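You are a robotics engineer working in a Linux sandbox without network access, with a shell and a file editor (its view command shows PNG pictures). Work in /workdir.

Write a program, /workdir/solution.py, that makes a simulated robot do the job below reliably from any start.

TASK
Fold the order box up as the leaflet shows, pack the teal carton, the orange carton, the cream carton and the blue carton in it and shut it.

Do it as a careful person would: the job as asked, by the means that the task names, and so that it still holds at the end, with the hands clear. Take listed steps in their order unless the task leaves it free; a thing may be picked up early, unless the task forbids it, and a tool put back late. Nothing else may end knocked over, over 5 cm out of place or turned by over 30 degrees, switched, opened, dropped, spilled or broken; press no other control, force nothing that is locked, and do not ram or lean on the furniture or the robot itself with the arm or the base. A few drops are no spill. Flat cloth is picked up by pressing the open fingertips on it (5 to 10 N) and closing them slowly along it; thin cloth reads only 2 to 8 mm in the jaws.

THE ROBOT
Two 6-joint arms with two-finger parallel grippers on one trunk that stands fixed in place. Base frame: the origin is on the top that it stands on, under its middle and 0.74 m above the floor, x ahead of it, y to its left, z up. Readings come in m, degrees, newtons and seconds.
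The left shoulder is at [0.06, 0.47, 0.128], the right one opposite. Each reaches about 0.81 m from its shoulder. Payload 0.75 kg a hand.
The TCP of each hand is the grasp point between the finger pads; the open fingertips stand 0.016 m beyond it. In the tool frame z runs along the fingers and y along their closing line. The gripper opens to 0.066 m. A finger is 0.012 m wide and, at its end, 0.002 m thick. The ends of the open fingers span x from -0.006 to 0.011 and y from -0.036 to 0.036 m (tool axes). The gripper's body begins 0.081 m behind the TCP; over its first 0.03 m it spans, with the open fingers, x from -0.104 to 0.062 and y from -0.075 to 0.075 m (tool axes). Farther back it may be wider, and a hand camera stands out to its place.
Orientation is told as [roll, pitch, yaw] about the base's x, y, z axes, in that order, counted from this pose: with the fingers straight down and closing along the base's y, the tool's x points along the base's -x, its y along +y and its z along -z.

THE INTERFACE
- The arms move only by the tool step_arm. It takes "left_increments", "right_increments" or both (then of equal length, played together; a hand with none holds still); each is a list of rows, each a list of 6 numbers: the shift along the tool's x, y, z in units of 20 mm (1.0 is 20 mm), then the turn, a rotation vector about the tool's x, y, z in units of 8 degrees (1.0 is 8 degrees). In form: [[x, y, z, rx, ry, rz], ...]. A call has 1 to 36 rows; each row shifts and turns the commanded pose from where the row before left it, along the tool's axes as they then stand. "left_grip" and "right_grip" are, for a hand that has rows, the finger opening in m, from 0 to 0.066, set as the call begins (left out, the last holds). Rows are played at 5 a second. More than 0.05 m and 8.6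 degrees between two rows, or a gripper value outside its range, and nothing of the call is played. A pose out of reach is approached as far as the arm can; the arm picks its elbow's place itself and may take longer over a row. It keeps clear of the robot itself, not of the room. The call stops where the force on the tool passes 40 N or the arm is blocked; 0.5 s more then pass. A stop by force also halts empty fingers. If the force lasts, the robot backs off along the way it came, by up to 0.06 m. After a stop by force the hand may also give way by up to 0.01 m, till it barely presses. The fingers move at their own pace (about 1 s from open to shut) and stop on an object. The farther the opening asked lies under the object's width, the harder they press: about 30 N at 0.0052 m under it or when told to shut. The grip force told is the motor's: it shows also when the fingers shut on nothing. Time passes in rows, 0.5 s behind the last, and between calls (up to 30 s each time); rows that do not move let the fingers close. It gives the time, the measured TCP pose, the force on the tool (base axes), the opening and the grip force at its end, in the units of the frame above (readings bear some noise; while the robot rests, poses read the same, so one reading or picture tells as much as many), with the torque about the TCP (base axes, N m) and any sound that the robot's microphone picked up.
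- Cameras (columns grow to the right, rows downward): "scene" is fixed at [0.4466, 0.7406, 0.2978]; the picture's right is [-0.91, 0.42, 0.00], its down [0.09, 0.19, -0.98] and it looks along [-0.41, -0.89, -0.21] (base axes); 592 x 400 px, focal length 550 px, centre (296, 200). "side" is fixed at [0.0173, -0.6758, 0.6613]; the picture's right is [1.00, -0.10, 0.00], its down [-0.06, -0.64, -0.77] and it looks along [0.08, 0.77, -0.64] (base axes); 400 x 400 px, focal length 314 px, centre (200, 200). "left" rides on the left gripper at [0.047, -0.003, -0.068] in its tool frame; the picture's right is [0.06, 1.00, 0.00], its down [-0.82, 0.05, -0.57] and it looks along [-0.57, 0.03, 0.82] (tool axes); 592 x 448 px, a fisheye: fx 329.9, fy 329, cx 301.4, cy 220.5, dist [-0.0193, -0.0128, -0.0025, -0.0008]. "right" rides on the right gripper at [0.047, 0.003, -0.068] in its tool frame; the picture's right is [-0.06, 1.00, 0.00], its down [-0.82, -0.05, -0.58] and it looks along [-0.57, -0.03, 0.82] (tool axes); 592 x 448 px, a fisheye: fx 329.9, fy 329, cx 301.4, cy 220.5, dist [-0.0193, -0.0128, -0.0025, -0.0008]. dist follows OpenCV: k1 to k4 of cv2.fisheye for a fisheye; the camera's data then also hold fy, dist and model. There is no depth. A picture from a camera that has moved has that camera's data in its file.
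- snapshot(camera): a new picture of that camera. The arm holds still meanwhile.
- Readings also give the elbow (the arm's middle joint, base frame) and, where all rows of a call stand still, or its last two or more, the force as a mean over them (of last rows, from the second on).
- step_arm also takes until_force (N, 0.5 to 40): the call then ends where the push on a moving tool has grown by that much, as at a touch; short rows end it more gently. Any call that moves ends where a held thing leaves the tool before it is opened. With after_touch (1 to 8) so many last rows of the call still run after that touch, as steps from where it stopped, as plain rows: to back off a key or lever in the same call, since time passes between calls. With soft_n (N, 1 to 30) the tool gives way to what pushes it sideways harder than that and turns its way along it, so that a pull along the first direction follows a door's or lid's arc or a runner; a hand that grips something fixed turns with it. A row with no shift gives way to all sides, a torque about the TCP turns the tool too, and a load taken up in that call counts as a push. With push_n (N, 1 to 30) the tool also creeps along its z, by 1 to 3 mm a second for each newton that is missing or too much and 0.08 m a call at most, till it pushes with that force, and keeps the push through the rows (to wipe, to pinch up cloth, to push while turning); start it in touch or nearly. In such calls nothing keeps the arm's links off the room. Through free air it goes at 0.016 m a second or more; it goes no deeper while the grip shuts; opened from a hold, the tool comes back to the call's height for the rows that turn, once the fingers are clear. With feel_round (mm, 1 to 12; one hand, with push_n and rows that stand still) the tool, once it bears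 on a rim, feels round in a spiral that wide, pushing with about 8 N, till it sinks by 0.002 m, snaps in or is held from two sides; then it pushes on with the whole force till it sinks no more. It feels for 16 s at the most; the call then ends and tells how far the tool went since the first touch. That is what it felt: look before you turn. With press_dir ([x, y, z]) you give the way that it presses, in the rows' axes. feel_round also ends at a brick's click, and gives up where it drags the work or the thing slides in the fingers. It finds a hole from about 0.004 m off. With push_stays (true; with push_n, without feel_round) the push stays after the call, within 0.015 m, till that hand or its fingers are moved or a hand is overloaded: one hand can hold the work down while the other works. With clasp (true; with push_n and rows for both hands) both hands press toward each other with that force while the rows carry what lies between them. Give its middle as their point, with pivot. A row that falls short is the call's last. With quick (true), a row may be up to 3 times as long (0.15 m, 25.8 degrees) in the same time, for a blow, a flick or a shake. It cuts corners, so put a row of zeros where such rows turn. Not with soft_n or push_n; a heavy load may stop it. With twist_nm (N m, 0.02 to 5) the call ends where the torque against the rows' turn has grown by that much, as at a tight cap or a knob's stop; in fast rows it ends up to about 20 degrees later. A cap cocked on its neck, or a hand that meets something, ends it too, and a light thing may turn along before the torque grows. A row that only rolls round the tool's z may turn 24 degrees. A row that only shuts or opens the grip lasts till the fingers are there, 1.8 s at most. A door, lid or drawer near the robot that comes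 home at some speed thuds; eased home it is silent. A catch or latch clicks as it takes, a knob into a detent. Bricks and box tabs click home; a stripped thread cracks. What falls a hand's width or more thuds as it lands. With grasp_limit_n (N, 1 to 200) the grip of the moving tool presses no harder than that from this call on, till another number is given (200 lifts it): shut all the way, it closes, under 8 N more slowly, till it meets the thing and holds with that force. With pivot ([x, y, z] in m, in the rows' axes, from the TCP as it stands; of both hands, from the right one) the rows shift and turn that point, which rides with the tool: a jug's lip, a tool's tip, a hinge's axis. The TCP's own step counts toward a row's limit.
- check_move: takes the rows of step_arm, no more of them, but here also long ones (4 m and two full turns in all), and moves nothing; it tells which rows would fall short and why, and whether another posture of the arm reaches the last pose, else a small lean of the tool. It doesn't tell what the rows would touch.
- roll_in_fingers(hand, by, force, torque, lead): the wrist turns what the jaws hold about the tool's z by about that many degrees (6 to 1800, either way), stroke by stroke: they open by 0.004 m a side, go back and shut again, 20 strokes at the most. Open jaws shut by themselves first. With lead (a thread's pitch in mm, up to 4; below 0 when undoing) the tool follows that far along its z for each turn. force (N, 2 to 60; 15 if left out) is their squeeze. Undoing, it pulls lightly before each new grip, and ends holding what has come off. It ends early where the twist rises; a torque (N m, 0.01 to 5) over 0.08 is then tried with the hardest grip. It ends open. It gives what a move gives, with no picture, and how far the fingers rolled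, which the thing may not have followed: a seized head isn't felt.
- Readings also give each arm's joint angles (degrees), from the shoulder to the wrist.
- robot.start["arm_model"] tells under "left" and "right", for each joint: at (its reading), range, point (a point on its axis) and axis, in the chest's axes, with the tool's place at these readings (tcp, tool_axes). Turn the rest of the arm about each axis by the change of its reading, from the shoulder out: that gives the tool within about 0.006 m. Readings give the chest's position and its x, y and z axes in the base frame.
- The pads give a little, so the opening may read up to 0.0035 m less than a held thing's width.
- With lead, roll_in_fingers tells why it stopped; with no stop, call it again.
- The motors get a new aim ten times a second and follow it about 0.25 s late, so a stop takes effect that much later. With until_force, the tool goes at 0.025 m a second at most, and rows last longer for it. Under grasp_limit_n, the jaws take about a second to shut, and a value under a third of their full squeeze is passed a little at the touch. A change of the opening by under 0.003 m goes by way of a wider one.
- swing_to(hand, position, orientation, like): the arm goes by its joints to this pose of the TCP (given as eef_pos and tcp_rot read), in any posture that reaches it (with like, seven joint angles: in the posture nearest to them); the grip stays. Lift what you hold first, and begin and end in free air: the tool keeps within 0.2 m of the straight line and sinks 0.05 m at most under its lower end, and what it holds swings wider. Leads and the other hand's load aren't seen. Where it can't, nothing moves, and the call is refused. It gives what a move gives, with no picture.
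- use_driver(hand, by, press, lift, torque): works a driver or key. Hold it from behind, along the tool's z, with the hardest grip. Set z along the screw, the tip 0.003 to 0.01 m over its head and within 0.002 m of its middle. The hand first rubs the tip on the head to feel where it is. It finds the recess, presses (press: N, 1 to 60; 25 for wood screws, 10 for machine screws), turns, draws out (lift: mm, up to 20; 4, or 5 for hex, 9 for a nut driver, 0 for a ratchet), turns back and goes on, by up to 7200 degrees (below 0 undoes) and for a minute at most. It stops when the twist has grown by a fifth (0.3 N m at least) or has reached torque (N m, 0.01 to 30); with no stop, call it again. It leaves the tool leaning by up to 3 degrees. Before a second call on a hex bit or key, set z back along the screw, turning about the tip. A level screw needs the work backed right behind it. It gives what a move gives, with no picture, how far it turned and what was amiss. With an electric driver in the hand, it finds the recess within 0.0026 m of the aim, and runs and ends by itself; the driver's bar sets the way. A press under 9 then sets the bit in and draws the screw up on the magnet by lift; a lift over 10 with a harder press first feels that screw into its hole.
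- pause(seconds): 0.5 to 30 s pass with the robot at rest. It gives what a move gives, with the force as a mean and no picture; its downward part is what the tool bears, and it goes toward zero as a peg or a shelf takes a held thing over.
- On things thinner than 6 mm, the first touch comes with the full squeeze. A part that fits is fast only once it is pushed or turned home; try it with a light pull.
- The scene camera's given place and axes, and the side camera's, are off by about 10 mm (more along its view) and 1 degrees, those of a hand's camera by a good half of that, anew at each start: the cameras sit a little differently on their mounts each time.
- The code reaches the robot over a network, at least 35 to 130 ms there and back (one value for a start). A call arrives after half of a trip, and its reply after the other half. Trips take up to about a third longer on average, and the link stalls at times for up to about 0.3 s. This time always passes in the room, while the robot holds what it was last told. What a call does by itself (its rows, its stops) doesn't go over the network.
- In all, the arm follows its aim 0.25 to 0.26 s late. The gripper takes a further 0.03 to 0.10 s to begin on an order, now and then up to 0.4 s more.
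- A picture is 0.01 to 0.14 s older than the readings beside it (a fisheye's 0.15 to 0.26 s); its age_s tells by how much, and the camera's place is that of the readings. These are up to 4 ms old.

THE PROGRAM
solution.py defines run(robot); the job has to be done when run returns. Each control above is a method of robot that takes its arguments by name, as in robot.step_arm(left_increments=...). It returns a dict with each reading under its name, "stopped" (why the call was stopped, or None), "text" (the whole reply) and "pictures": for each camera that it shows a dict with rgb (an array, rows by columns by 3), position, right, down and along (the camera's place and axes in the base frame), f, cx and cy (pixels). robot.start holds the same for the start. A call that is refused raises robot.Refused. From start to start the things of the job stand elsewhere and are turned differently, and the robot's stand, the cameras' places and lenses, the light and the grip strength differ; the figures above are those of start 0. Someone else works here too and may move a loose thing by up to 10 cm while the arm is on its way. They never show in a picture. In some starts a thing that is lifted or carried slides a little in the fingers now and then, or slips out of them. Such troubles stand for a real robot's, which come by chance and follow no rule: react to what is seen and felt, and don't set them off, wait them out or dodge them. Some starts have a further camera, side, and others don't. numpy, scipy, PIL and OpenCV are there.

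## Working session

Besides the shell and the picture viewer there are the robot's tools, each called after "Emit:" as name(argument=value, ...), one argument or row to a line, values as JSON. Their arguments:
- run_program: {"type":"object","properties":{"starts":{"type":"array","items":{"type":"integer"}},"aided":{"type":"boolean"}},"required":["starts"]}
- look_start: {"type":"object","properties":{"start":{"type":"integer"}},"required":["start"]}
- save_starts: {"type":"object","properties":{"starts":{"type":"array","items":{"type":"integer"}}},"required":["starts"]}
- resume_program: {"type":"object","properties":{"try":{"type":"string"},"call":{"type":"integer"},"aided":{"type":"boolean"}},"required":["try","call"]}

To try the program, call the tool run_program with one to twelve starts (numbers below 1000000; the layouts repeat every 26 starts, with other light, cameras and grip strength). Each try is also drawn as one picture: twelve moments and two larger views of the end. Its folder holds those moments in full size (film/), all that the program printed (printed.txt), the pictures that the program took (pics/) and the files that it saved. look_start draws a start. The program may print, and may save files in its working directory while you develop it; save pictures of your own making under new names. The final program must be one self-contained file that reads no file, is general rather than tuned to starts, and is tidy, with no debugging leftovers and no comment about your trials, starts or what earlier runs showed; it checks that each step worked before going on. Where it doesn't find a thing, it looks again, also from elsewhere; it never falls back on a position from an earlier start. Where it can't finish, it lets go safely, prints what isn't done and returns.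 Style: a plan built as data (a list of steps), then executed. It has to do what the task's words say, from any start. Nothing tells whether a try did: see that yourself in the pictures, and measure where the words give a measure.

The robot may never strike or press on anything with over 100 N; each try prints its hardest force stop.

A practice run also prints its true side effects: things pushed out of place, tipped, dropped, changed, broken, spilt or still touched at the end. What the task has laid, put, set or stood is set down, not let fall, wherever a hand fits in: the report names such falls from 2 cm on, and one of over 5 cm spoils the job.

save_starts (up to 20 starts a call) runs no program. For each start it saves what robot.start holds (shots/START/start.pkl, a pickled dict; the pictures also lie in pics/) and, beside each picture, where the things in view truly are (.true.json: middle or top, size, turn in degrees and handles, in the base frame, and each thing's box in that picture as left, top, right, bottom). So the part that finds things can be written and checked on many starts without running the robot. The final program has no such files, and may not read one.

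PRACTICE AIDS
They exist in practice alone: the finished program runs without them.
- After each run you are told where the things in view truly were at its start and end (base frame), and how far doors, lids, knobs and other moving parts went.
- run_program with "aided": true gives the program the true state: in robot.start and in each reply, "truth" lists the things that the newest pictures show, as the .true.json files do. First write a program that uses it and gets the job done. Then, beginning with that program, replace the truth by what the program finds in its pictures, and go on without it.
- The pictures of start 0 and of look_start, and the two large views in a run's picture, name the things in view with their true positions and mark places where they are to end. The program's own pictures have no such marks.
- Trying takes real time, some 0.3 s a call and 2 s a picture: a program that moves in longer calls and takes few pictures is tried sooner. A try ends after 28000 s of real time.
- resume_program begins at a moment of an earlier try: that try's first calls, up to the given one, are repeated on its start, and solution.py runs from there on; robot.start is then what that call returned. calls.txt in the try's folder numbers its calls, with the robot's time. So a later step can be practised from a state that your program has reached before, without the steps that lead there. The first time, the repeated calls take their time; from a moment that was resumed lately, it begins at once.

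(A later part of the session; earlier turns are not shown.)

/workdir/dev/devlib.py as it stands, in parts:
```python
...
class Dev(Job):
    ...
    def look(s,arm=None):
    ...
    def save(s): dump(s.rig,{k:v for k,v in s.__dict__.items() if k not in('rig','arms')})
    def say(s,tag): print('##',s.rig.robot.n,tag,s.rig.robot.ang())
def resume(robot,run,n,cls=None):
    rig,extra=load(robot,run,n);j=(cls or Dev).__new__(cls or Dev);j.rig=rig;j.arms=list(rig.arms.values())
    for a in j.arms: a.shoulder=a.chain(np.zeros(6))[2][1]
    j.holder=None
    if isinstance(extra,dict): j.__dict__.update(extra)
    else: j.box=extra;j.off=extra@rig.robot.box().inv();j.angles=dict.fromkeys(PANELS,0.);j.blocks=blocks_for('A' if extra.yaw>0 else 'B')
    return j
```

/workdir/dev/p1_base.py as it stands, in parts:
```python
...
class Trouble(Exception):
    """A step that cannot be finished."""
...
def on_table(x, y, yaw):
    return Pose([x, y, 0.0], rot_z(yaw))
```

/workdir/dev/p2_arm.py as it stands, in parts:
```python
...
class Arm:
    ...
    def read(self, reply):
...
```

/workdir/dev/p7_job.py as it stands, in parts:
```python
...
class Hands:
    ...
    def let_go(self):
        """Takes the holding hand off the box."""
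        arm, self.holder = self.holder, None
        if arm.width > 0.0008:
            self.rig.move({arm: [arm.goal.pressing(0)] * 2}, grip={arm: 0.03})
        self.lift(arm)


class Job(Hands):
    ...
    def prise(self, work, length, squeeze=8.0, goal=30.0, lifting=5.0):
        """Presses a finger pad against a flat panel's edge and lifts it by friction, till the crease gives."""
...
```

```bash
cd /workdir; cat dev/p6_ways.py
```

```text
# ---------------------------------------------------------------- ways to place the hands (box frame)

HOVER = 0.065
LID_MIDDLE = 0.19
FRONT_LENGTH, FLAP_LENGTH = 0.101, 0.0398
EVERYTHING = set(PANELS)


def crease_frame(name):
    """Origin on the table under the middle of a crease of the flat blank; x points across it toward the parent panel."""
    _, point, axis, _ = PANELS[name]
    inward = np.cross(axis, UP)
    return Pose(point * [1, 1, 0] + [0, LID_MIDDLE * ("wing" in name), 0], np.c_[inward, np.cross(UP, inward), UP])


def rear_finger(x, z, lean, spin, width, push=(0, 0), skew=0.0):
    """Hand pose in a crease frame that has the tip of the rear finger at x, z; for a width below 0, of the front finger."""
    R = hand_rot(skew, lean, spin)
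    return Pose(np.array([x, 0, z]) + R[:, 1] * np.sign(spin) * width / 2, R, (push[0], 0, push[1]))


def on_arc(angle, radius, behind):
    """x and z of a point behind a panel that stands at an angle."""
    c, s = np.cos(np.radians(angle)), np.sin(np.radians(angle))
    return -radius * c - behind * s, CARD / 2 + radius * s - behind * c


def arc_force(angle, along, across):
    c, s = np.cos(np.radians(angle)), np.sin(np.radians(angle))
    return along * c + across * s, -along * s + across * c


def astride(name, place, heading, spin, angles):
    """Hand pose with a panel between the fingertips, which lie at a place of the flat sheet and point along a heading on it."""
    z, y = rot_z(heading)[:, 0], UP * np.sign(spin)
    return panel_poses(angles)[name] @ Pose([*place, CARD / 2], np.c_[np.cross(y, z), y, z])


def with_hover(poses, height=HOVER):
    return [poses[0].shifted(UP * height)] + poses


def parking_place(arm):
    return Pose([0.27, arm.shoulder[1] * 0.85, 0.2], hand_rot(0))


def presses(arms, places, motions=()):
    """Shut fingers that press on a flat part at one of these places; with motions, they take it along."""
    turns = [(heading, lean, spin) for heading in range(0, 360, 30) for lean in (0, 15, 30, 42) for spin in (0, 90, -90, 180)
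             if lean or not spin]
    reaches = []
    for number, (u, v) in enumerate(places):
        for heading, lean, spin in turns:
            pose = Pose([u, v, CARD], hand_rot(heading, lean, spin))
            poses = with_hover([pose]) + [motion @ pose for motion in motions]
            reaches += [Reach(arm, poses, 0.0, 0.002 * number + (lean / 42) ** 2 * 0.006) for arm in arms]
    return reaches


def clamps(arms, angles, motions=()):
    """Fingers that grip a wall from above: the rolled front wall, or else a side. With motions, they take it along."""
    if angles["top"] + angles["inner"] > 160:
        grips = [("front", (u, -0.095), 90, 0.0035) for u in (0, 0.04, -0.04, 0.07, -0.07)]
    else:
        grips = [(name, (su * 0.123, v), 90 + 90 * su, 0) for v in (0, 0.035, -0.035)
                 for name, su in (("left side", -1), ("right side", 1)) if angles[name] > 50]
    reaches = []
    for number, (name, place, heading, inward) in enumerate(grips):
        for tilt in (0, 15, -15, 30, -30, 42, -42):
            for spin in (1, -1):
                pose = astride(name, place, heading + tilt, spin, angles).shifted([0, inward, 0])
                poses = with_hover([pose], 0.045) + [motion @ pose for motion in motions]
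                reaches += [Reach(arm, poses, 0.03, 0.0005 * number + (tilt / 42) ** 2 * 0.004) for arm in arms]
    return reaches


def prising(frame, length, spin):
    return [frame @ rear_finger(*on_arc(angle, length, 0), lean, spin, 0.055) for angle, lean in ((0, 8), (30, -12))]


def lifts(arms, name, length, top):
    """A finger that prises a flat panel up by its edge, gets under it and carries it over."""
    reaches, frame = [], crease_frame(name)
    for spin in (90, -90):
        for lean in (40, 32):
            for skew in (0, 12, -12, 25, -25):
                carry = [frame @ rear_finger(*on_arc(angle, radius, 0), lean, spin, 0.055, skew=skew)
                         for angle, radius in ((0, length + 0.012), (top / 2, length - 0.01), (top, length - 0.01))]
                reaches += [Reach(arm, with_hover(prising(frame, length, spin) + carry), 0.055, abs(skew) / 5000 + (40 - lean) / 4000,
                                  frame=frame, spin=spin, lean=lean, skew=skew) for arm in arms]
    return reaches, [{name: angle} for angle in (0, 0, 30, 10, top / 2, top)]


def ear_forks(arms, name, angles, top):
    """Fingers astride an ear, which turn it about its crease."""
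    su, sv = np.sign(PANELS[name][3][0])
    states = [{name: angles[name]}] * 2 + [{name: angle, PANELS[name][0]: 88} for angle in np.linspace(0, top, 5)[1:]]
    reaches = []
    for spin in (1, -1):
        for tilt in (0, 15, -15, 28):
            grip = dict(name=name, place=(su * 0.129, sv * 0.104), heading=90 + 90 * su + su * sv * tilt, spin=spin)
            poses = with_hover([astride(**grip, angles={**angles, **state}) for state in states[1:]], 0.04)
            reaches += [Reach(arm, poses, 0.02, abs(tilt) / 4000, grip=grip) for arm in arms]
    return reaches, states


def roll_state(front, bend):
    return {"front": front, "top": bend / 2, "inner": bend / 2}


def inner_wall_fork(spin, front, bend):
    return astride("inner", (0, -0.136), 90, spin, roll_state(front, bend))


def front_forks(arms):
    """Fingers that prise the front wall up, take its inner wall between them and bend that over."""
    reaches, frame = [], crease_frame("front")
    for spin in (90, -90):
        for bend in (105, 95, 85):
            poses = prising(frame, FRONT_LENGTH, spin) + [frame @ rear_finger(-FRONT_LENGTH - 0.012, 0, 40, spin, 0.055)]
            poses += [inner_wall_fork(spin, *state) for state in ((50, 0), (40, bend / 2), (30, bend))]
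            reaches += [Reach(arm, with_hover(poses), 0.04, (105 - bend) / 3000, frame=frame, spin=spin, lean=40, skew=0, bend=bend)
                        for arm in arms]
    return reaches, [roll_state(*state) for state in ((0, 0), (0, 0), (30, 0), (8, 0), (50, 0), (40, 50), (30, 100))]


ROLL = [(30, 45, 20, 0.05), (60, 55, 20, 0.05), (88, 68, 18, 0.05), (90, 95, 10, 0.047), (90, 115, 5, 0.042),
        (90, 135, 2, 0.035), (90, 155, 0, 0.025), (90, 175, 0, 0.012)]  # front wall, its bend, the hand's lean and opening


def rolling(spin, front, bend, lean, width):
    """Hand pose with the front finger on the back of the inner wall."""
    frame = crease_frame("front")
    x, _, z = frame.inv() @ (panel_poses(roll_state(front, bend))["inner"] @ [0, -0.1625, 0])
    return frame @ rear_finger(x, z, lean, spin, -width)


def rolls(arms):
    """Fingers that push the front wall up, roll the inner wall over the ears and squeeze it home."""
    reaches = [Reach(arm, with_hover([rolling(spin, *ROLL[i]).shifted([0, -0.03 * (i == 0), 0]) for i in (0, 2, 4, 7)], 0.04), 0.05, spin=spin)
               for spin in (90, -90) for arm in arms]
    return reaches, [roll_state(*ROLL[i][:2]) for i in (0, 0, 2, 4, 7)]


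def flap_grips(arms, angles):
    """Fingers that take the folded flap and raise the lid by it."""
    reaches = []
    for spin in (1, -1):
        for tilt in (0, 15, -15, 30, -30):
            for top in (50, 42, 35):
                grip = dict(name="flap", place=(0, 0.272), heading=tilt - 90, spin=spin)
                poses = with_hover([astride(**grip, angles={**angles, "back": angle}) for angle in (angles["back"], top / 2, top)], 0.045)
                reaches += [Reach(arm, poses, 0.03, abs(tilt) / 6000 + (50 - top) / 3000, grip=grip, top=top) for arm in arms]
    return reaches, [{"back": angle} for angle in (angles["back"], angles["back"], 22, 45)]


def lid_push(back, lid, lean, spin, skew):
    """Hand pose with the shut fingertips on the outside of the lid."""
    return Pose(panel_poses({"back": back, "lid": lid})["lid"] @ [0, 0.232, -0.002], hand_rot(skew - 90, lean, spin))


CLOSING = [(25, 0, 1.0), (55, 0, 1.0), (90, 0, 0.8), (90, 25, 0.6), (90, 45, 0.45), (90, 70, 0.2), (90, 90, 0.1)]  # back, lid, lean


def lid_pushes(arms, count):
    """Shut fingers that get under the raised lid and push it over."""
    reaches = []
    for lean in (60, 50):
        for spin in (0, 90, -90):
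            for skew in (0, 20, -20, 40, -40):
                poses = [lid_push(back, lid, lean * part, spin, skew) for back, lid, part in CLOSING[:count]]
                poses = with_hover([poses[0].shifted([0, 0.045, -0.012])] + poses, 0.04)
                reaches += [Reach(arm, poses, 0.0, abs(skew) / 8000 + (60 - lean) / 5000, lean=lean, spin=spin, skew=skew) for arm in arms]
    return reaches, [{"back": back, "lid": lid} for back, lid, _ in CLOSING[:1] * 2 + CLOSING[:count]]
```

```bash
cd /workdir; cat dev/p7_job.py
```

```text
# ---------------------------------------------------------------- the job

class Hands:
    """Travel, holding and the other moves that all steps share."""

    def __init__(self, robot):
        self.rig = Rig(robot)
        self.arms = list(self.rig.arms.values())
        self.box, self.angles, self.blocks, self.holder = None, dict.fromkeys(PANELS, 0.0), {}, None

    def move(self, paths, **options):
        """Leads the arms through poses of the box frame."""
        self.rig.move({arm: [self.box @ pose for pose in path] for arm, path in paths.items()}, **options)

    def pause(self, seconds):
        self.rig.take(self.rig.robot.pause(seconds=seconds))

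    def other(self, arm):
        return self.arms[arm is self.arms[0]]

    def choose(self, first, second):
        return best_pair(self.box, self.blocks, *((reaches, [{**self.angles, **state} for state in states], touched)
                                                  for reaches, states, touched in (first, second)))

    def alone(self, first):
        """The best reach for one hand, with the other one parked."""
        parked = [Reach(arm, [self.box.inv() @ parking_place(arm)], OPEN) for arm in self.arms]
        return self.choose(first, (parked, [{}], ()))[0]

    @staticmethod
    def points_of(arm):
        return arm_points(arm, arm.q, arm.tip, arm.width)

    def room_on_way(self, arm, start, end):
        """Least room that an arm has while it swings from some joint angles to others."""
        way = np.linspace(start, end, 3 + int(np.abs(end - start).max() / 0.2 + np.abs(end - start)[:3].max() / 0.06))[1:-1]
        points = np.vstack([arm_points(arm, q, arm.chain(q)[0] @ Pose(TIP), arm.width) for q in way])
        blocks = [*self.blocks.values(), *(panel_blocks(self.box, self.angles).values() if self.box else ())]
        return min([gap_between(points, self.points_of(self.other(arm))), points[:, 2].min()]
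                   + [gap_to_rod(points, *rod) for rod in RODS] + [gaps_to_block(points, *block).min() for block in blocks])

    def find_way(self, arm, tip, q):
        """Stops of a free way to a pose of the base frame: direct, or by places above its ends and nearer to the arm's side."""
        def via(end, seed, height, pull):
            away = (parking_place(arm).p - end.p) * [1, 1, 0]
            pose = end.shifted(UP * height + pull * away / max(np.linalg.norm(away), 0.1))
            return pose, arm.joints_for(pose, seed, arm.way)

        ends = [(arm.tip, arm.q), (tip, q)]
        for height, pull in ((0.05, 0.02), (0.09, 0.07), (0.1, 0.15)):
            for chosen in ([], ends[1:], ends[:1], ends):
                try:
                    stops = [via(*end, height, pull) for end in chosen] + ends[1:]
                except Trouble:
                    continue
                joints = [arm.q] + [stop[1] for stop in stops]
                if all(self.room_on_way(arm, a, b) > 0.008 for a, b in zip(joints, joints[1:])):
                    return stops
        return None

    def travel(self, arm, tip, q, needs=None):
        """Swings an arm to a pose of the base frame. The other arm makes way for this, and for the points needed afterward."""
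        other = self.other(arm)
        stops = self.find_way(arm, tip, q)
        crowded = needs is not None and gap_between(needs, self.points_of(other)) < 0.014
        if (crowded or not stops) and needs is not None and other is not self.holder:
            self.park(other)
            stops = self.find_way(arm, tip, q)
        if not stops:
            raise Trouble(f"the {arm.name} arm finds no free way")
        for stop in stops:
            self.rig.swing(arm, *stop)

    def park(self, arm):
        tip = parking_place(arm)
        if arm.goal.gap(tip)[0] > 0.01:
            self.travel(arm, tip, arm.postures([tip])[0][0])

    def go_over(self, reach):
        self.travel(reach.arm, self.box @ reach.poses[0], reach.q[0], np.vstack(reach.points))

    def lift(self, arm, by=HOVER, **options):
        here = arm.goal.pressing(0)
        self.rig.move({arm: [here, here.shifted(UP * by)]}, pace=0.03, **options)

    def land(self, arm, path, **options):
        """Comes down gently on the last pose of a path; returns how much higher than that it has come to rest."""
        end = path[-1]
        self.move({arm: path[:-1] + [end.shifted(UP * z) for z in (0.016, 0.008, 0.004, 0.001)] + [end.shifted(UP * -0.002).pressing(1)]},
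                  pace=0.015, **options)
        return arm.tip.p[2] - (self.box @ end).p[2]

    def hold_down(self, reach, newtons):
        """Presses the shut fingers on the box; returns their pose."""
        self.go_over(reach)
        pose = reach.poses[1]
        pose = pose.shifted(UP * self.land(reach.arm, [pose], grip={reach.arm: 0.0})).pressing(newtons)
        self.move({reach.arm: [pose]})
        self.holder = reach.arm
        return pose

    def clamp(self, reach, newtons):
        """Grips the front wall and presses it down."""
        arm, pose = reach.arm, reach.poses[1]
        self.go_over(reach)
        self.move({arm: [reach.poses[0]] * 2 + [pose.shifted(UP * 0.002)]}, grip={arm: 0.03}, pace=0.012)
        self.move({arm: [pose.shifted(UP * 0.002)] * 3 + [pose.shifted(UP * 0.002).pressing(newtons)]}, grip={arm: 0.0})
        self.holder = arm

    def let_go(self):
        """Takes the holding hand off the box."""
        arm, self.holder = self.holder, None
        if arm.width > 0.0008:
            self.rig.move({arm: [arm.goal.pressing(0)] * 2}, grip={arm: 0.03})
        self.lift(arm)


class Job(Hands):

    def motions_to(self, station, count):
        return [self.box.inv() @ self.box.toward(station, part) for part in np.linspace(0, 1, count + 1)[1:]]

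    def slide(self, station):
        """Both hands press on the floor and the lid and take the box to another place on the table."""
        reaches = self.choose(*((presses(self.arms, places, self.motions_to(station, 2)), [{}], EVERYTHING)
                                for places in ([(0, -0.03), (0.05, -0.03), (-0.05, -0.03)], [(0, 0.22), (0.05, 0.2), (-0.05, 0.2)])))
        ways = [self.motions_to(station, 1)[0] @ reach.poses[1].p - reach.poses[1].p for reach in reaches]
        farther = np.argmax(np.linalg.norm(ways, axis=1))
        poses = [self.hold_down(reach, 14 if i == farther else 6) for i, reach in enumerate(reaches)]
        report(self.rig, 'slide', self.box)
        self.move({reach.arm: [motion @ pose for motion in self.motions_to(station, 5)] for reach, pose in zip(reaches, poses)},
                  pace=0.012, swing=3)
        report(self.rig, 'slid', station)
        self.box = station
        self.lift(reaches[0].arm)
        self.let_go()
        self.look(reaches[0].arm)

    def draw(self, *stations):
        """One hand takes the box by a wall along some places on the table."""
        way = [self.box.inv() @ a.toward(b, part) for a, b in zip((self.box,) + stations, stations) for part in (0.25, 0.5, 0.75, 1)]
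        work = self.alone((clamps(self.arms, self.angles, way[1::2]), [{}], EVERYTHING))
        self.clamp(work, 0)
        self.move({work.arm: [motion @ work.poses[1].shifted(UP * 0.002) for motion in way]}, pace=0.015, swing=5)
        self.box = stations[-1]
        self.let_go()
        self.look(work.arm)

    def prise(self, work, length, squeeze=8.0, goal=30.0, lifting=5.0):
        """Presses a finger pad against a flat panel's edge and lifts it by friction, till the crease gives."""
        arm, width = work.arm, min(length - 0.004, 0.055)

        def at(x, z, push=(0, 0), tilt=0.0):
            return work.frame @ rear_finger(x, z, 8 - tilt, work.spin, width, push)

        def finger():
            return (self.box @ work.frame).inv() @ (arm.tip @ [0, -np.sign(work.spin) * arm.width / 2, 0])

        self.land(arm, [at(-length - 0.005, 0.001)], grip={arm: width})
        table, push = finger()[2], 2 * squeeze
        self.move({arm: [at(-length - 0.005 * (1 - k), table, (push * k, -3 - 0.3 * push * k)) for k in (0.25, 0.5, 0.75, 1)]}, pace=0.002)
        o = f'prise z0={table*1e3:.1f} g{arm.squeeze}'
        for _ in range(3):
            if arm.squeeze > squeeze - 1.5:
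                break
            push += min(6, 2 * (squeeze - arm.squeeze))
            self.move({arm: [at(-length, table, (push, -3 - 0.3 * push))]}); o += f' g{arm.squeeze}'
        start, reached = finger()[[0, 2]] + [length, 0], 0.0; o += f' x0={start[0]*1e3:.1f}'
        for angle in range(0, 56, 4):
            force = arc_force(reached + 4, push, lifting * min(1, (reached + 4) / 12))
            self.move({arm: [at(*(start + on_arc(angle, length, 0.0015)), force, min(20, reached + 2))]}, pace=0.003)
            now = np.degrees(np.arcsin(np.clip((finger()[2] - start[1]) / length, 0, 1))); o += f' |{now:.0f} g{arm.squeeze}'
            if arm.squeeze < 2:
                break
            reached = now
            push += np.clip(2 * (squeeze - arm.squeeze), -3, 4)
            if reached > goal:
                break
        x, z = start + on_arc(reached, length, 0.0015)
        self.move({arm: [at(x, z, tilt=min(20, reached)), at(-length - 0.014, z + 0.004), work.poses[0]]}, pace=0.008)
        print(o, f'N{push:.0f}', self.rig.robot.ang())
        return reached

    def prise_up(self, name, length, work, hold, **style):
        self.hold_down(hold, 20)
        self.go_over(work)
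        for _ in range(4):
            self.look(work.arm)
            if self.angles[name] * length > 0.26:
                return
            self.prise(work, length, **style)
        raise Trouble(f"the {name} does not come up")

    @staticmethod
    def scooping(work, x, z, push=(0, 0)):
        return work.frame @ rear_finger(x, z, work.lean, work.spin, 0.055, push, work.skew)

    def carry_over(self, work, length, top):
        """Gets the rear finger under a prised panel and folds it to an angle."""
        table = self.land(work.arm, [self.scooping(work, -length - 0.012, 0.035), self.scooping(work, -length - 0.005, 0.0015)],
                          grip={work.arm: 0.055}, swing=7.7)
        report(self.rig, f'land {table*1e3:.1f}', self.box, [work.arm])
        under = [self.scooping(work, x - length, z + table) for x, z in ((-0.004, 0.003), (-0.001, 0.004), (0.002, 0.005), (0.005, 0.006))]
        arc = [(angle, np.interp(angle, [20, 55], [length - 0.006, length - 0.011]), np.interp(angle, [10, 50], [0.005, 0.002]))
               for angle in np.linspace(0.85 / length, top, 16)]
        self.move({work.arm: under + [self.scooping(work, *on_arc(*place), arc_force(place[0], 0, 0.18 / place[1])) for place in arc]},
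                  pace=0.012)
        report(self.rig, 'top', self.box)

    def fold_panel(self, name, top, seconds, **style):
        parent = PANELS[name][0]
        length, frame = WALL if parent == "floor" else FLAP_LENGTH, crease_frame(name)
        places = [(frame @ [x, y, 0])[:2] for x, y in ((0.08, 0), (0.11, 0), (0.06, 0), (0.09, 0.025), (0.09, -0.025))]
        reaches, states = lifts(self.arms, name, length, top)
        work, hold = self.choose((reaches, states, {name, parent} | {child for child in PANELS if PANELS[child][0] == name}),
                                 (presses(self.arms, places), states[::5], {parent, "back"}))
        self.prise_up(name, length, work, hold, **style)
        self.carry_over(work, length, top)
        self.pause(seconds)
        back = [on_arc(angle, length - 0.011, 0.002) for angle in np.linspace(top, 55, 6)[1:]]
        self.move({work.arm: [self.scooping(work, *place) for place in back + [(-length, 0.045), (-length, 0.08)]]})
        self.angles[name] = 85
        self.let_go()
        self.look(work.arm)

    def fold_ear(self, name, top=160):
        side = PANELS[name][0]
        su, sv = np.sign(PANELS[name][3][0])
        reaches, states = ear_forks(self.arms, name, self.angles, top)
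        work, hold = self.choose((reaches, states, {name, side}),
                                 (presses(self.arms, [(-0.05 * su, 0), (0, -0.04 * sv), (0, 0.17)]), states[::5], {"floor", "lid"}))
        arm = work.arm
        self.hold_down(hold, 14)
        self.go_over(work)
        self.look(arm)

        def at(angle, upright=88.0):
            return astride(**work.grip, angles={name: angle, side: upright})

        first = at(self.angles[name], self.angles[side])
        self.move({arm: [first.shifted(UP * 0.03), first.shifted(UP * 0.03), first]}, grip={arm: 0.03}, pace=0.01)
        turning = np.linspace(self.angles[name], top, 23)
        self.move({arm: [first] * 3 + [at(angle) for angle in turning]}, grip={arm: 0.001}, swing=7.7)
        report(self.rig, 'ear', self.box)
        self.pause(2)
        self.move({arm: [at(angle) for angle in np.linspace(top, 86, 12)[1:]]}, swing=7.7)
        self.move({arm: [at(86), at(86), at(86).shifted(UP * 0.045)]}, grip={arm: 0.025}, pace=0.015)
        self.angles[name] = 85
        self.let_go()
        self.look(arm)

    def bend_front(self):
        """Raises the front wall halfway and bends its inner wall over."""
        reaches, states = front_forks(self.arms)
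        places = [(0, 0.03), (0.03, 0.03), (-0.03, 0.03), (0.05, 0.02), (-0.05, 0.02)]
        work, hold = self.choose((reaches, states, {"front", "top", "inner"}), (presses(self.arms, places), states[::6], {"floor"}))
        arm = work.arm
        self.prise_up("front", FRONT_LENGTH, work, hold, goal=24.0, lifting=3.0)
        self.carry_over(work, FRONT_LENGTH, 50)
        first = inner_wall_fork(work.spin, 50, 0)
        self.move({arm: [first.shifted(first.R[:, 1] * np.sign(work.spin) * 0.026)]}, pace=0.01)
        self.move({arm: [first]}, grip={arm: 0.001}, pace=0.007, wait=1)
        report(self.rig, 'fork', self.box)
        self.move({arm: [inner_wall_fork(work.spin, 50 - 20 * part, work.bend * part) for part in np.linspace(0, 1, 14)[1:]]}, swing=7.7)
        report(self.rig, 'bent', self.box)
        self.pause(4)
        self.move({arm: [inner_wall_fork(work.spin, 30, bend) for bend in np.linspace(work.bend, 52, 8)[1:]]}, swing=7.7)
        last = inner_wall_fork(work.spin, 30, 52)
        self.move({arm: [last, last, last.shifted(-0.06 * last.R[:, 2])]}, grip={arm: 0.04}, pace=0.015)
        self.angles.update(roll_state(28, 50))
        self.let_go()
        self.look(arm)

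    def roll_front(self):
        """Pushes the front wall up and squeezes the inner wall into its slots."""
        reaches, states = rolls(self.arms)
        places = [(0, 0.04), (0.035, 0.04), (-0.035, 0.04), (0, 0.1)]
        work, hold = self.choose((reaches, states, {"front", "top", "inner", "floor"}), (presses(self.arms, places), states[::2], {"floor", "back"}))
        arm = work.arm
        self.hold_down(hold, 18)
        self.go_over(work)
        self.look(arm)
        self.move({arm: [work.poses[0], work.poses[1]]}, grip={arm: 0.05}, pace=0.012)
        for stage in ROLL:
            self.move({arm: [rolling(work.spin, *stage)]}, grip={arm: stage[3]}, pace=0.007)
            report(self.rig, f'roll {stage}', self.box, [arm])
        home = rolling(work.spin, 90, 180, 0, 0.01)
        self.move({arm: [home] * 3}, grip={arm: 0.0})
        report(self.rig, 'home', self.box)
        self.move({arm: [home, home, home.shifted(UP * 0.07)]}, grip={arm: 0.035}, pace=0.015)
        self.angles.update({**roll_state(90, 180), "left side": 90, "right side": 90})
        self.let_go()
        self.look(arm)

    def raise_lid(self):
        """Lifts the lid by its flap, so that the back wall's crease gives."""
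        reaches, states = flap_grips(self.arms, self.angles)
        work, hold = self.choose((reaches, states, {"flap", "lid"}), (presses(self.arms, [(0, 0), (0.04, 0), (-0.04, 0)]), states[::3], {"floor"}))
        arm = work.arm
        self.hold_down(hold, 18)
        self.go_over(work)
        self.look(arm)

        def at(angle):
            return astride(**work.grip, angles={"back": angle, "flap": self.angles["flap"]})

        first = at(self.angles["back"])
        self.move({arm: [first.shifted(UP * 0.04)] * 2 + [first]}, grip={arm: 0.03}, pace=0.01)
        self.move({arm: [first] * 3 + [at(angle) for angle in np.linspace(self.angles["back"], work.top, 12)]}, grip={arm: 0.001})
        report(self.rig, 'lid', self.box)
        self.pause(3)
        last = at(work.top / 2)
        self.move({arm: [at(work.top * 0.75), last]}, pace=0.015)
        self.move({arm: [last, last, last.shifted(-0.05 * last.R[:, 2])]}, grip={arm: 0.03}, pace=0.015)
        self.angles["back"] = work.top / 2
        self.let_go()
        self.look(arm)

    def shut(self):
        reaches, states = lid_pushes(self.arms, 7)
        work, hold = self.choose((reaches, states, {"lid", "flap"}), (clamps(self.arms, self.angles), states[2:7:4], EVERYTHING - {"lid", "flap"}))
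        arm = work.arm
        self.clamp(hold, 8)
        self.go_over(work)
        self.look(arm)
        path = np.array(CLOSING)

        def at(stage):
            back, lid, part = (np.interp(stage, range(len(path)), column) for column in path.T)
            return lid_push(back, lid, work.lean * part, work.spin, work.skew)

        self.move({arm: [work.poses[1]]}, grip={arm: 0.0}, pace=0.015)
        for stages in (np.linspace(0, 2, 9), np.linspace(2, 3, 4), np.linspace(3, 4, 4)):
            self.move({arm: [at(stage) for stage in stages]}, pace=0.012)
            report(self.rig, 'push', self.box)
        self.angles.update(back=90, lid=45)
        out = hold.poses[1].shifted(-0.05 * hold.poses[1].R[:, 2])
        self.move({hold.arm: [hold.poses[1]] * 2 + [out, out.shifted([0, -0.05, 0.01])]}, grip={hold.arm: 0.025})
        self.holder = None
        for stage in np.linspace(4, 6, 9)[1:]:
            self.move({arm: [at(stage)]}, pace=0.006)
            report(self.rig, 'push', self.box, [arm])
        self.move({arm: [at(6).pressing(8)]}); report(self.rig, 'press', self.box, [arm])
        self.pause(5)
        self.lift(arm)
        self.angles.update(lid=90)
        self.look(arm)
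```

```bash
cd /workdir; cat dev/devlib.py dev/fake.py dev/survey0.py solution.py; ls runs
```

```text
import glob,pickle,time,sys,os
for _f in sorted(glob.glob('/workdir/dev/p[0-9]*_*.py')): exec(compile(open(_f).read(),_f,'exec'))
np.set_printoptions(precision=2,suppress=True,linewidth=200)
class Spy:
    """wraps robot: counts calls, keeps truth"""
    def __init__(s,robot,n=0):
        s.robot=robot;s.start=robot.start;s.Refused=robot.Refused;s.n=n;s.truth={};s.take(robot.start);s.last=robot.start
    def take(s,r):
        s.fresh=set()
        for t in r.get('truth') or []: n=t['name'].replace('order box ','');s.truth[n]=t;s.fresh.add(n)
    def __getattr__(s,name):
        def f(**k):
            r=getattr(s.robot,name)(**k);s.n+=1
            if name!='check_move': s.take(r)
            if name not in('snapshot','check_move'): s.last=r
            x=[l for l in r['text'].split('\n') if not l.startswith(('left_','right_','t:','chest','left joints','right joints','stops so far','taken'))]
            if x and name!='check_move': print('  !!',s.n,x)
            return r
        return f
    def box(s):
        t=s.truth['order box'];return on_table(t['centre'][0],t['centre'][1],t['yaw'])
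    def ang(s):
        t=s.truth.get('order box')
        if not t: return ''
        return f"box {t['centre']} {t['yaw']} t{t['tilt']} "+' '.join(''.join(w[0] for w in n.split())+f"={t['now']:.0f}"+('' if n in s.fresh else '?') for n,t in s.truth.items() if abs(t.get('now',0))>.7)
def report(rig,tag,box=None,arms=None):
    o=[]
    for a in arms or rig.arms.values():
        B=(box or Pose([0,0,0])).inv()
        o.append(f"{a.name[0]} at{np.round((B@a.tip.p)*1e3).astype(int)} e{np.round(B.R@(a.tip.p-a.goal.p)*1e3,1)} F{np.round(B.R@a.force).astype(int)} w{a.width*1e3:.1f} g{a.squeeze:.1f}")
    print(rig.robot.n,tag,' | '.join(o),rig.robot.ang())
def dump(rig,extra=None):
    pickle.dump(({n:a.__dict__ for n,a in rig.arms.items()},extra,rig.robot.truth),open(f'state{rig.robot.n}.pkl','wb'));print('STATE',rig.robot.n)
def load(robot,run,n):
    d,extra,truth=pickle.load(open(glob.glob(f'/workdir/runs/{run}*/state{n}.pkl')[0],'rb'))
    rig=Rig.__new__(Rig);rig.robot=Spy(robot,n);rig.robot.truth={**truth,**rig.robot.truth};rig.arms={}
    for k,v in d.items(): a=Arm.__new__(Arm);a.__dict__.update(v);rig.arms[k]=a
    return rig,extra

def blocks_for(layout,tray=None):
    if layout=='B': t=Pose([.12,-.23,0],rot_z(-90));leaf=Pose([.46,0,0],rot_y(30))
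    else: t=Pose([.135,.195,0],rot_z(90));leaf=Pose([-.19,0,0],rot_z(180)@rot_y(30))
    return {'tray':(t,np.array([-.1,-.11,0]),np.array([.1,.11,.024])),'leaflet':(leaf,np.array([0,-.4,0]),np.array([.2,.4,.33]))}
class Dev(Job):
    pics=True
    def look(s,arm=None):
        R=s.rig.robot
        for a in [arm] if arm else s.arms:
            if s.pics:
                pic=s.rig.picture(a.name)
                pickle.dump((pic,dict(a.__dict__),s.box,dict(s.angles),R.truth,R.fresh,s.off),open(f'view{R.n}.pkl','wb'))
        s.box=s.off@R.box()
        for n,t in R.truth.items():
            k={'front wall':'front','wall top':'top','inner wall':'inner','back wall':'back','lid flap':'flap'}.get(n,n.replace('lid ',''))
            if k in PANELS and 'now' in t and n in R.fresh: s.angles[k]=t['now']
    def choose(s,a,b):
        def d(x): p=x.poses[min(1,len(x.poses)-1)];return f'{x.arm.name[0]} {x.room*1e3:.0f} {x.why} c{x.cost*1e3:.0f} {np.round(p.p*1e3).astype(int)} z{np.round(p.R[:,2],1)} x{np.round(p.R[:,0],1)}'
        try: r=Job.choose(s,a,b)
        except Trouble:
            for side in (a,b):
                for arm in s.arms:
                    c=[x for x in side[0] if x.room is not None and x.arm is arm]
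                    if c: print('   best',d(max(c,key=lambda x:x.room)),sum(x.room>TIGHT for x in c))
            raise
        print('   use',' || '.join(map(d,r)),f'gap {gap_between(np.vstack(r[0].points),np.vstack(r[1].points))*1e3:.0f}')
        return r
    def save(s): dump(s.rig,{k:v for k,v in s.__dict__.items() if k not in('rig','arms')})
    def say(s,tag): print('##',s.rig.robot.n,tag,s.rig.robot.ang())
def resume(robot,run,n,cls=None):
    rig,extra=load(robot,run,n);j=(cls or Dev).__new__(cls or Dev);j.rig=rig;j.arms=list(rig.arms.values())
    for a in j.arms: a.shoulder=a.chain(np.zeros(6))[2][1]
    j.holder=None
    if isinstance(extra,dict): j.__dict__.update(extra)
    else: j.box=extra;j.off=extra@rig.robot.box().inv();j.angles=dict.fromkeys(PANELS,0.);j.blocks=blocks_for('A' if extra.yaw>0 else 'B')
    return j
import sys; sys.path.insert(0,'/workdir/dev')
import devlib; from devlib import *
devlib.report=lambda *a,**k:None
class FakeRobot:
    class Refused(Exception): pass
    def __init__(s,n): s.start=pickle.load(open(f'/workdir/shots/{n}/start.pkl','rb'));s.n=0;s.t=0;s.truth={}
    def pause(s,seconds): s.t+=seconds+.5
    def ang(s): return ''
class FakeRig(Rig):
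    def take(s,r): pass
    def settle(s,a,q): a.q=q.copy()
    def play(s,plans,grip,options):
        n=len(next(iter(plans.values())));s.robot.t+=n*.2+.6;s.robot.n+=1;j=s.job
        for a in grip: a.width=max(grip[a],0)
        worst={}
        for i in range(n):
            for a,p in plans.items():
                aim=a.chain(p[i][3])[0];d,t=a.command.gap(aim)
                if d>.05 or t>8.6: print('  ?? row too long',d,t)
                if np.abs(p[i][1]-a.q_goal).max()>.35: print('  ?? joint jump',np.degrees(p[i][1]-a.q_goal))
                a.goal,a.q_goal,a.way,a.q_command=p[i];a.q=a.q_goal;a.command=aim;a.squeeze=8
            if i%2 and i<n-1: continue
            P=[j.points_of(a) for a in j.arms]
            g={'hands':gap_between(*P),'robot':min(gap_to_rod(p,*r) for p in P for r in RODS),**{k:2*min(gaps_to_block(p,*b).min() for p in P) for k,b in j.blocks.items()}}
            for k,v in g.items(): worst[k]=min(worst.get(k,1),v)
        bad={k:round(v*1e3) for k,v in worst.items() if v<.007}
        if bad: print('  ?? gaps',s.robot.n,bad)
    def swing(s,a,tip,q):
        q=a.joints_for(tip,q,a.way);s.robot.t+=1.2+np.abs(q-a.q).max()*.6;s.robot.n+=1
        a.goal,a.q_goal,a.q=tip,q,q;a.command=a.chain(q)[0]
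class Dry(Dev):
    def __init__(s,n,layout=None):
        r=FakeRobot(n);s.rig=FakeRig(r);s.rig.job=s;s.arms=list(s.rig.arms.values());s.angles=dict.fromkeys(PANELS,0.);s.holder=None
        from layouts import truth
        b=truth(n)['order box'];s.box=on_table(*b['centre'][:2],b['yaw']);s.blocks=blocks_for('A' if b['yaw']>0 else 'B')
        for a in s.arms: t=parking_place(a);s.rig.swing(a,t,a.postures([t])[0][0])
    def look(s,arm=None): pass
    def save(s): pass
    def prise_up(s,name,length,work,hold,**k):
        s.hold_down(hold,20);s.go_over(work);devlib.print=lambda *a:None;s.prise(work,length,**k);del devlib.print;s.angles[name]=10
    def say(s,tag): print('##',s.rig.robot.n,tag,f't={s.rig.robot.t:.0f} cpu={time.process_time():.0f}')
def survey(rig):
    L,R=rig.arms['left'],rig.arms['right'];arms=[L,R]
    t=time.process_time()
    for a in arms: rig.sync(a)
    rig.move({L:[Pose([.2,.25,.22],hand_rot(-90))],R:[Pose([.2,-.25,.22],hand_rot(90))]},pace=.03)
    views=[View(rig.picture(a.name),a) for a in arms]
    for a in arms:a.learn_trailing()
    box=find_blank(views);print('blank',box.p*1e3,box.yaw,rig.robot.ang(),time.process_time()-t)
    S=[];tips={a:[] for a in arms}
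    def add(v):
        f=fit_flat(v,box);tp=fingertips_in_camera(v)
        if tp is not None: tips[v.arm].append(tp)
        if f: S.append((v,0,*f))
        else: print('no fit',getattr(v,'share',0))
    for v in views: add(v)
    cal=lambda:calibrate(arms,S,{a:np.median(tips[a],0) for a in arms if tips[a]},[box])
    (box,),res=cal()
    for (u,v,z,hd,ln,sp) in [(.15,.05,.1,0,0,0),(.17,.03,.06,0,30,0),(.16,.04,.1,0,30,70),(.15,0,.1,0,0,-50),(.16,.08,.1,0,30,-70),(.15,.1,.12,0,-10,40)]:
        P={}
        for a in arms:
            s=np.sign((box.inv()@a.points[0])[0]);P[a]=[box@Pose([s*u,v,z],hand_rot(90+90*s+hd*s,ln,sp*s))]
        rig.move(P,pace=.03);report(rig,'cal',box)
        for a in arms: a.learn_trailing();add(View(rig.picture(a.name),a))
    (box,),res=cal()
    print('blank',box.p*1e3,box.yaw,np.abs(res).max(1),np.array([s[0].share for s in S]),time.process_time()-t)
    for a in arms: print(np.degrees(a.errors[:6]),a.errors[6:9]*1e3,np.degrees(a.errors[9:]),'\n fr',np.degrees(a.friction),np.degrees(a.bias),np.std(tips[a],0)*1e3)
    return box
import sys; sys.path.insert(0,'/workdir/dev')
import devlib; from devlib import *
def script(j):
    j.blocks['leaflet'][0].p[0]=.49
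    def do(f,*a,**k):
        try: getattr(j,f)(*a,**k);j.say(f'{f} {a if a and isinstance(a[0],str) else ""}')
        except Trouble as e:
            j.say(f'FAILED {f} {e}');j.save()
            if 'no room' not in str(e): raise
    do('slide',on_table(.15,.14,-75))
    do('fold_panel','left side',132,8);do('draw',on_table(.17,.13,-52));do('fold_panel','right side',132,8)
    do('draw',on_table(.16,.17,-90),on_table(.12,.17,-122));j.save()
    for n in('right front','right back','left back','left front'): do('fold_ear',n+' ear')
    j.save()
    do('bend_front');j.save();do('roll_front');j.save()
    do('draw',on_table(.10,.18,-135))
    for n in('left wing','right wing'): do('fold_panel',n,160,6)
    do('fold_panel','flap',160,6,squeeze=10,lifting=8);j.save()
    do('raise_lid');j.save()
    do('draw',on_table(.15,.15,-90),on_table(.19,.10,-35));do('shut');j.save()
def run(robot):
    j=resume(robot,'018_start24',23)
    for a in j.arms: j.lift(a,.03)
    script(j)
if __name__=='__main__':
    from fake import Dry
    script(Dry(24))
003_start2
004_start2
005_start2
006_start0
006_start2
007_start2
008_start2
009_start2
010_start2
011_start2
012_start2
013_start2
014_start2
015_start2
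016_start2
017_start2
018_start24
019_start24
020_start24
021_start24
022_start24
023_start24
024_start24
025_start24
026_start24
027_start24
028_start24
029_start24
030_start24
031_start24
032_start24
033_start24
034_start24
```

View /workdir/start0/pics/000_scene.png

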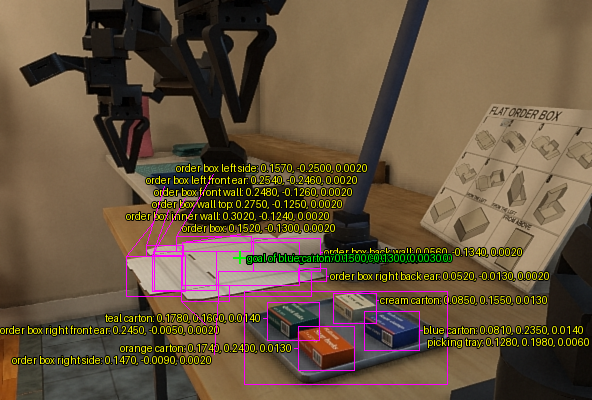

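```bash
cd /workdir; cat runs/034_start24/printed.txt | cut -c1-400; ls runs/034_start24 runs/034_start24/film
```

```text
   use r 25 joints c3 [ 50 -30   3] z[-0.3  0.  -1. ] x[-0. -1. -0.] || l 23 joints c0 [  0 220   3] z[ 0.  0. -1.] x[-0.9 -0.5  0. ] gap 29
31 slide l at[ -1 219   2] e[-1.1 -1.2 -0.2] F[-5 -4 17] w0.0 g23.6 | r at[ 51 -33   3] e[ 1.1 -2.8 -0.1] F[ 0 -1  8] w0.0 g25.7 box [0.165, 0.116, 0.002] -100.0 t0 
32 slid l at[  7 215   3] e[ 6.9 -5.4  0.4] F[12  4 10] w0.0 g23.1 | r at[ 48 -36   3] e[-2.  -5.9 -0.3] F[ 9 -6  7] w0.0 g26.1 box [0.156, 0.142, 0.002] -84.0 t0 
## 35 slide  box [0.157, 0.144, 0.002] -84.0 t0 
   use l 12 joints c5 [-117    0    5] z[ 0.1  0.  -1. ] x[-0. -1. -0.] || r 17 joints c5 [13  0  3] z[-0.5  0.  -0.9] x[-0.9 -0.   0.5] gap 19
prise z0=1.3 g4.4 g6.3 g8.4 x0=6.2 |0 g11.4 |3 g9.8 |8 g7.9 |12 g8.3 |16 g8.1 |26 g0.0 N19 box [0.16, 0.138, 0.002] -85.0 t0 ls=1
prise z0=1.2 g4.5 g7.6 x0=1.4 |0 g9.5 |1 g8.5 |7 g8.2 |10 g8.7 |15 g8.2 |25 g0.1 N16 box [0.16, 0.138, 0.002] -85.0 t0 ls=2
prise z0=1.3 g4.5 g7.9 x0=1.8 |0 g9.6 |2 g8.9 |8 g7.4 |12 g9.0 |15 g8.6 |22 g0.2 N15 box [0.16, 0.138, 0.002] -85.0 t0 ls=2
prise z0=1.1 g5.6 g6.7 x0=2.2 |0 g9.2 |2 g7.7 |8 g8.5 |12 g9.0 |15 g7.9 |19 g7.9 |22 g8.5 |26 g8.1 |29 g7.4 |34 g7.9 N17 box [0.161, 0.137, 0.002] -85.0 t0 ls=13
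## 88 FAILED fold_panel the left side does not come up box [0.161, 0.137, 0.002] -85.0 t0 ls=13
STATE 88
Traceback (most recent call last):
  File "solution.py", line 24, in run
    script(j)
    ~~~~~~^^^
  File "solution.py", line 11, in script
    do('fold_panel','left side',132,8);do('draw',on_table(.17,.13,-52));do('fold_panel','right side',132,8)
    ~~^^^^^^^^^^^^^^^^^^^^^^^^^^^^^^^^
  File "solution.py", line 6, in do
    try: getattr(j,f)(*a,**k);j.say(f'{f} {a if a and isinstance(a[0],str) else ""}')
         ~~~~~~~~~~~~^^^^^^^^
  File "/workdir/dev/p7_job.py", line 219, in fold_panel
    self.prise_up(name, length, work, hold, **style)
    ~~~~~~~~~~~~~^^^^^^^^^^^^^^^^^^^^^^^^^^^^^^^^^^^
  File "/workdir/dev/p7_job.py", line 194, in prise_up
    raise Trouble(f"the {name} does not come up")
devlib.Trouble: the left side does not come up
runs/034_start24:
calls.txt
film
film.png
pics
printed.txt
solution.py
state88.pkl
view35.pkl
view40.pkl
view52.pkl
view63.pkl
view74.pkl

runs/034_start24/film:
00_28s.png
01_35s.png
02_45s.png
03_52s.png
04_57s.png
05_63s.png
06_75s.png
07_82s.png
08_89s.png
09_96s.png
10_108s.png
11_113s.png
```

```bash
cd /workdir; for r in 029 030 031 032 033; do echo == $r; grep -a -i -E "prise|crack|x0" runs/${r}_start24/printed.txt | cut -c1-300; done; sed -n 1,200p runs/034_start24/calls.txt | tail -30 | cut -c1-200
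```

```text
== 029
crack z0=1.1 g5.8 g7.3 x0=1.2 |0 g6.9 |3 g8.3 |9 g8.5 |12 g8.2 |15 g8.5 |18 g8.6 |22 g8.5 |24 g8.7 |26 g7.6 |31 g9.2 |36 g9.0 N25 box [0.166, 0.111, 0.002] -102.0 t0 ls=12
== 030
crack z0=1.2 g6.0 g7.5 x0=0.7 |1 g6.7 |3 g7.3 N28 box [0.166, 0.11, 0.002] -101.0 t0 
crack z0=1.1 g4.3 g3.7 g3.7 g5.2 x0=10.9 |20 g0.0 N35 box [0.164, 0.095, 0.002] -103.0 t0 
crack z0=1.2 g3.7 g5.2 g3.6 g4.3 x0=9.5 |20 g0.0 N35 box [0.161, 0.083, 0.002] -103.0 t0 ls=1
crack z0=8.0 g0.0 g0.2 g0.1 g0.1 x0=36.8 |36 g0.1 N35 box [0.16, 0.076, 0.002] -105.0 t0 ls=51
crack z0=6.0 g0.0 g0.0 g0.1 g0.1 x0=37.8 |36 g0.0 N35 box [0.161, 0.074, 0.002] -105.0 t0 ls=51
crack z0=6.7 g0.0 g0.1 g0.0 g0.2 x0=38.1 |33 g0.0 N35 box [0.161, 0.073, 0.002] -105.0 t0 ls=51
== 031
crack z0=1.2 g4.0 g6.7 x0=1.3 |0 g8.6 |1 g8.4 |5 g6.6 |10 g9.0 |13 g8.7 |18 g8.2 |21 g8.1 |23 g8.0 |29 g8.5 |34 g0.0 N18 box [0.165, 0.116, 0.002] -100.0 t0 ls=9
crack z0=-0.1 g7.2 x0=0.4 |0 g7.9 |3 g8.7 |9 g8.0 |13 g8.2 |15 g8.3 |23 g8.2 |23 g7.5 |28 g8.4 |30 g8.3 |39 g0.0 N13 box [0.166, 0.117, 0.001] -100.0 t0 lbe=-1 ls=81 lfe=-1 rs=12
== 032
prise z0=1.1 g4.0 g5.4 g6.6 x0=4.3 |4 g7.1 |7 g8.1 |12 g8.2 |15 g8.1 |18 g8.0 |24 g0.0 N28 box [0.186, 0.137, 0.002] -97.0 t0 ls=3
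prise z0=1.0 g3.8 g5.6 g7.1 x0=1.4 |4 g6.2 |8 g7.4 |12 g8.6 |14 g8.0 |18 g7.7 |21 g7.7 |24 g7.3 |27 g7.9 |29 g7.8 |30 g8.1 N33 box [0.187, 0.132, 0.002] -101.0 t0 ls=12
prise z0=-0.4 g7.1 x0=-0.2 |0 g7.9 |2 g8.0 |7 g7.8 |12 g8.2 |15 g8.4 |19 g7.2 |22 g9.0 |28 g8.2 |32 g8.9 N13 box [0.189, 0.138, 0.002] -100.0 t0 ls=78 rs=11
== 033
prise z0=1.4 g6.1 g6.0 g8.9 x0=2.1 |0 g10.1 |3 g8.9 |8 g8.1 |12 g7.6 |16 g8.8 |19 g7.7 |24 g7.8 |26 g8.0 |28 g8.4 |38 g0.1 N18 box [0.175, 0.124, 0.002] -83.0 t0 ls=8
59 77.5 s step_arm
60 78.2 s step_arm
61 79.1 s step_arm
62 82.3 s step_arm
63 82.4 s snapshot
64 84.6 s step_arm
65 86.2 s step_arm
66 87.0 s step_arm
67 88.5 s step_arm
68 89.5 s step_arm
69 90.3 s step_arm
70 91.0 s step_arm
71 91.9 s step_arm
72 92.7 s step_arm
73 95.9 s step_arm
74 96.0 s snapshot
75 98.2 s step_arm
76 99.8 s step_arm
77 100.5 s step_arm
78 102.1 s step_arm
79 103.0 s step_arm
80 103.8 s step_arm
81 104.6 s step_arm
82 105.4 s step_arm
83 106.2 s step_arm
84 107.0 s step_arm
85 107.9 s step_arm
86 108.9 s step_arm
87 109.9 s step_arm
88 112.9 s step_arm
```

```bash
cd /workdir; python3 - <<'E'
import re
s=open('dev/p7_job.py').read()
s=s.replace('''        for _ in range(4):
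            self.look(work.arm)
            if self.angles[name] * length > 0.26:
                return
            self.prise(work, length, **style)
        raise Trouble(f"the {name} does not come up")''','''        for attempt in range(9):
            self.look(work.arm)
            if self.angles[name] * length > 0.26:
                return
            if attempt < 8:
                self.prise(work, length, **style)
        raise Trouble(f"the {name} does not come up")''')
open('dev/p7_job.py','w').write(s)
E
cat > solution.py <<'E'
import sys; sys.path.insert(0,'/workdir/dev')
import devlib; from devlib import *
def script(j):
    j.blocks['leaflet'][0].p[0]=.49
    def do(f,*a,**k):
        try: getattr(j,f)(*a,**k);j.say(f'{f} {a if a and isinstance(a[0],str) else ""}');j.save()
        except Trouble as e:
            j.say(f'FAILED {f} {e}');j.save()
            if 'no room' not in str(e): raise
    do('fold_panel','left side',132,8);do('draw',on_table(.17,.13,-52));do('fold_panel','right side',132,8)
    do('draw',on_table(.16,.17,-90),on_table(.12,.17,-122))
    for n in('right front','right back','left back','left front'): do('fold_ear',n+' ear')
    do('bend_front');do('roll_front')
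    do('draw',on_table(.10,.18,-135))
    for n in('left wing','right wing'): do('fold_panel',n,160,6)
    do('fold_panel','flap',160,6,squeeze=10,lifting=8)
    do('raise_lid')
    do('draw',on_table(.15,.15,-90),on_table(.19,.10,-35));do('shut')
def run(robot):
    j=resume(robot,'034_start24',88)
    j.holder=j.arms[1];j.let_go();j.look(j.arms[0])
    script(j)
E
```

```text
(no output)
```

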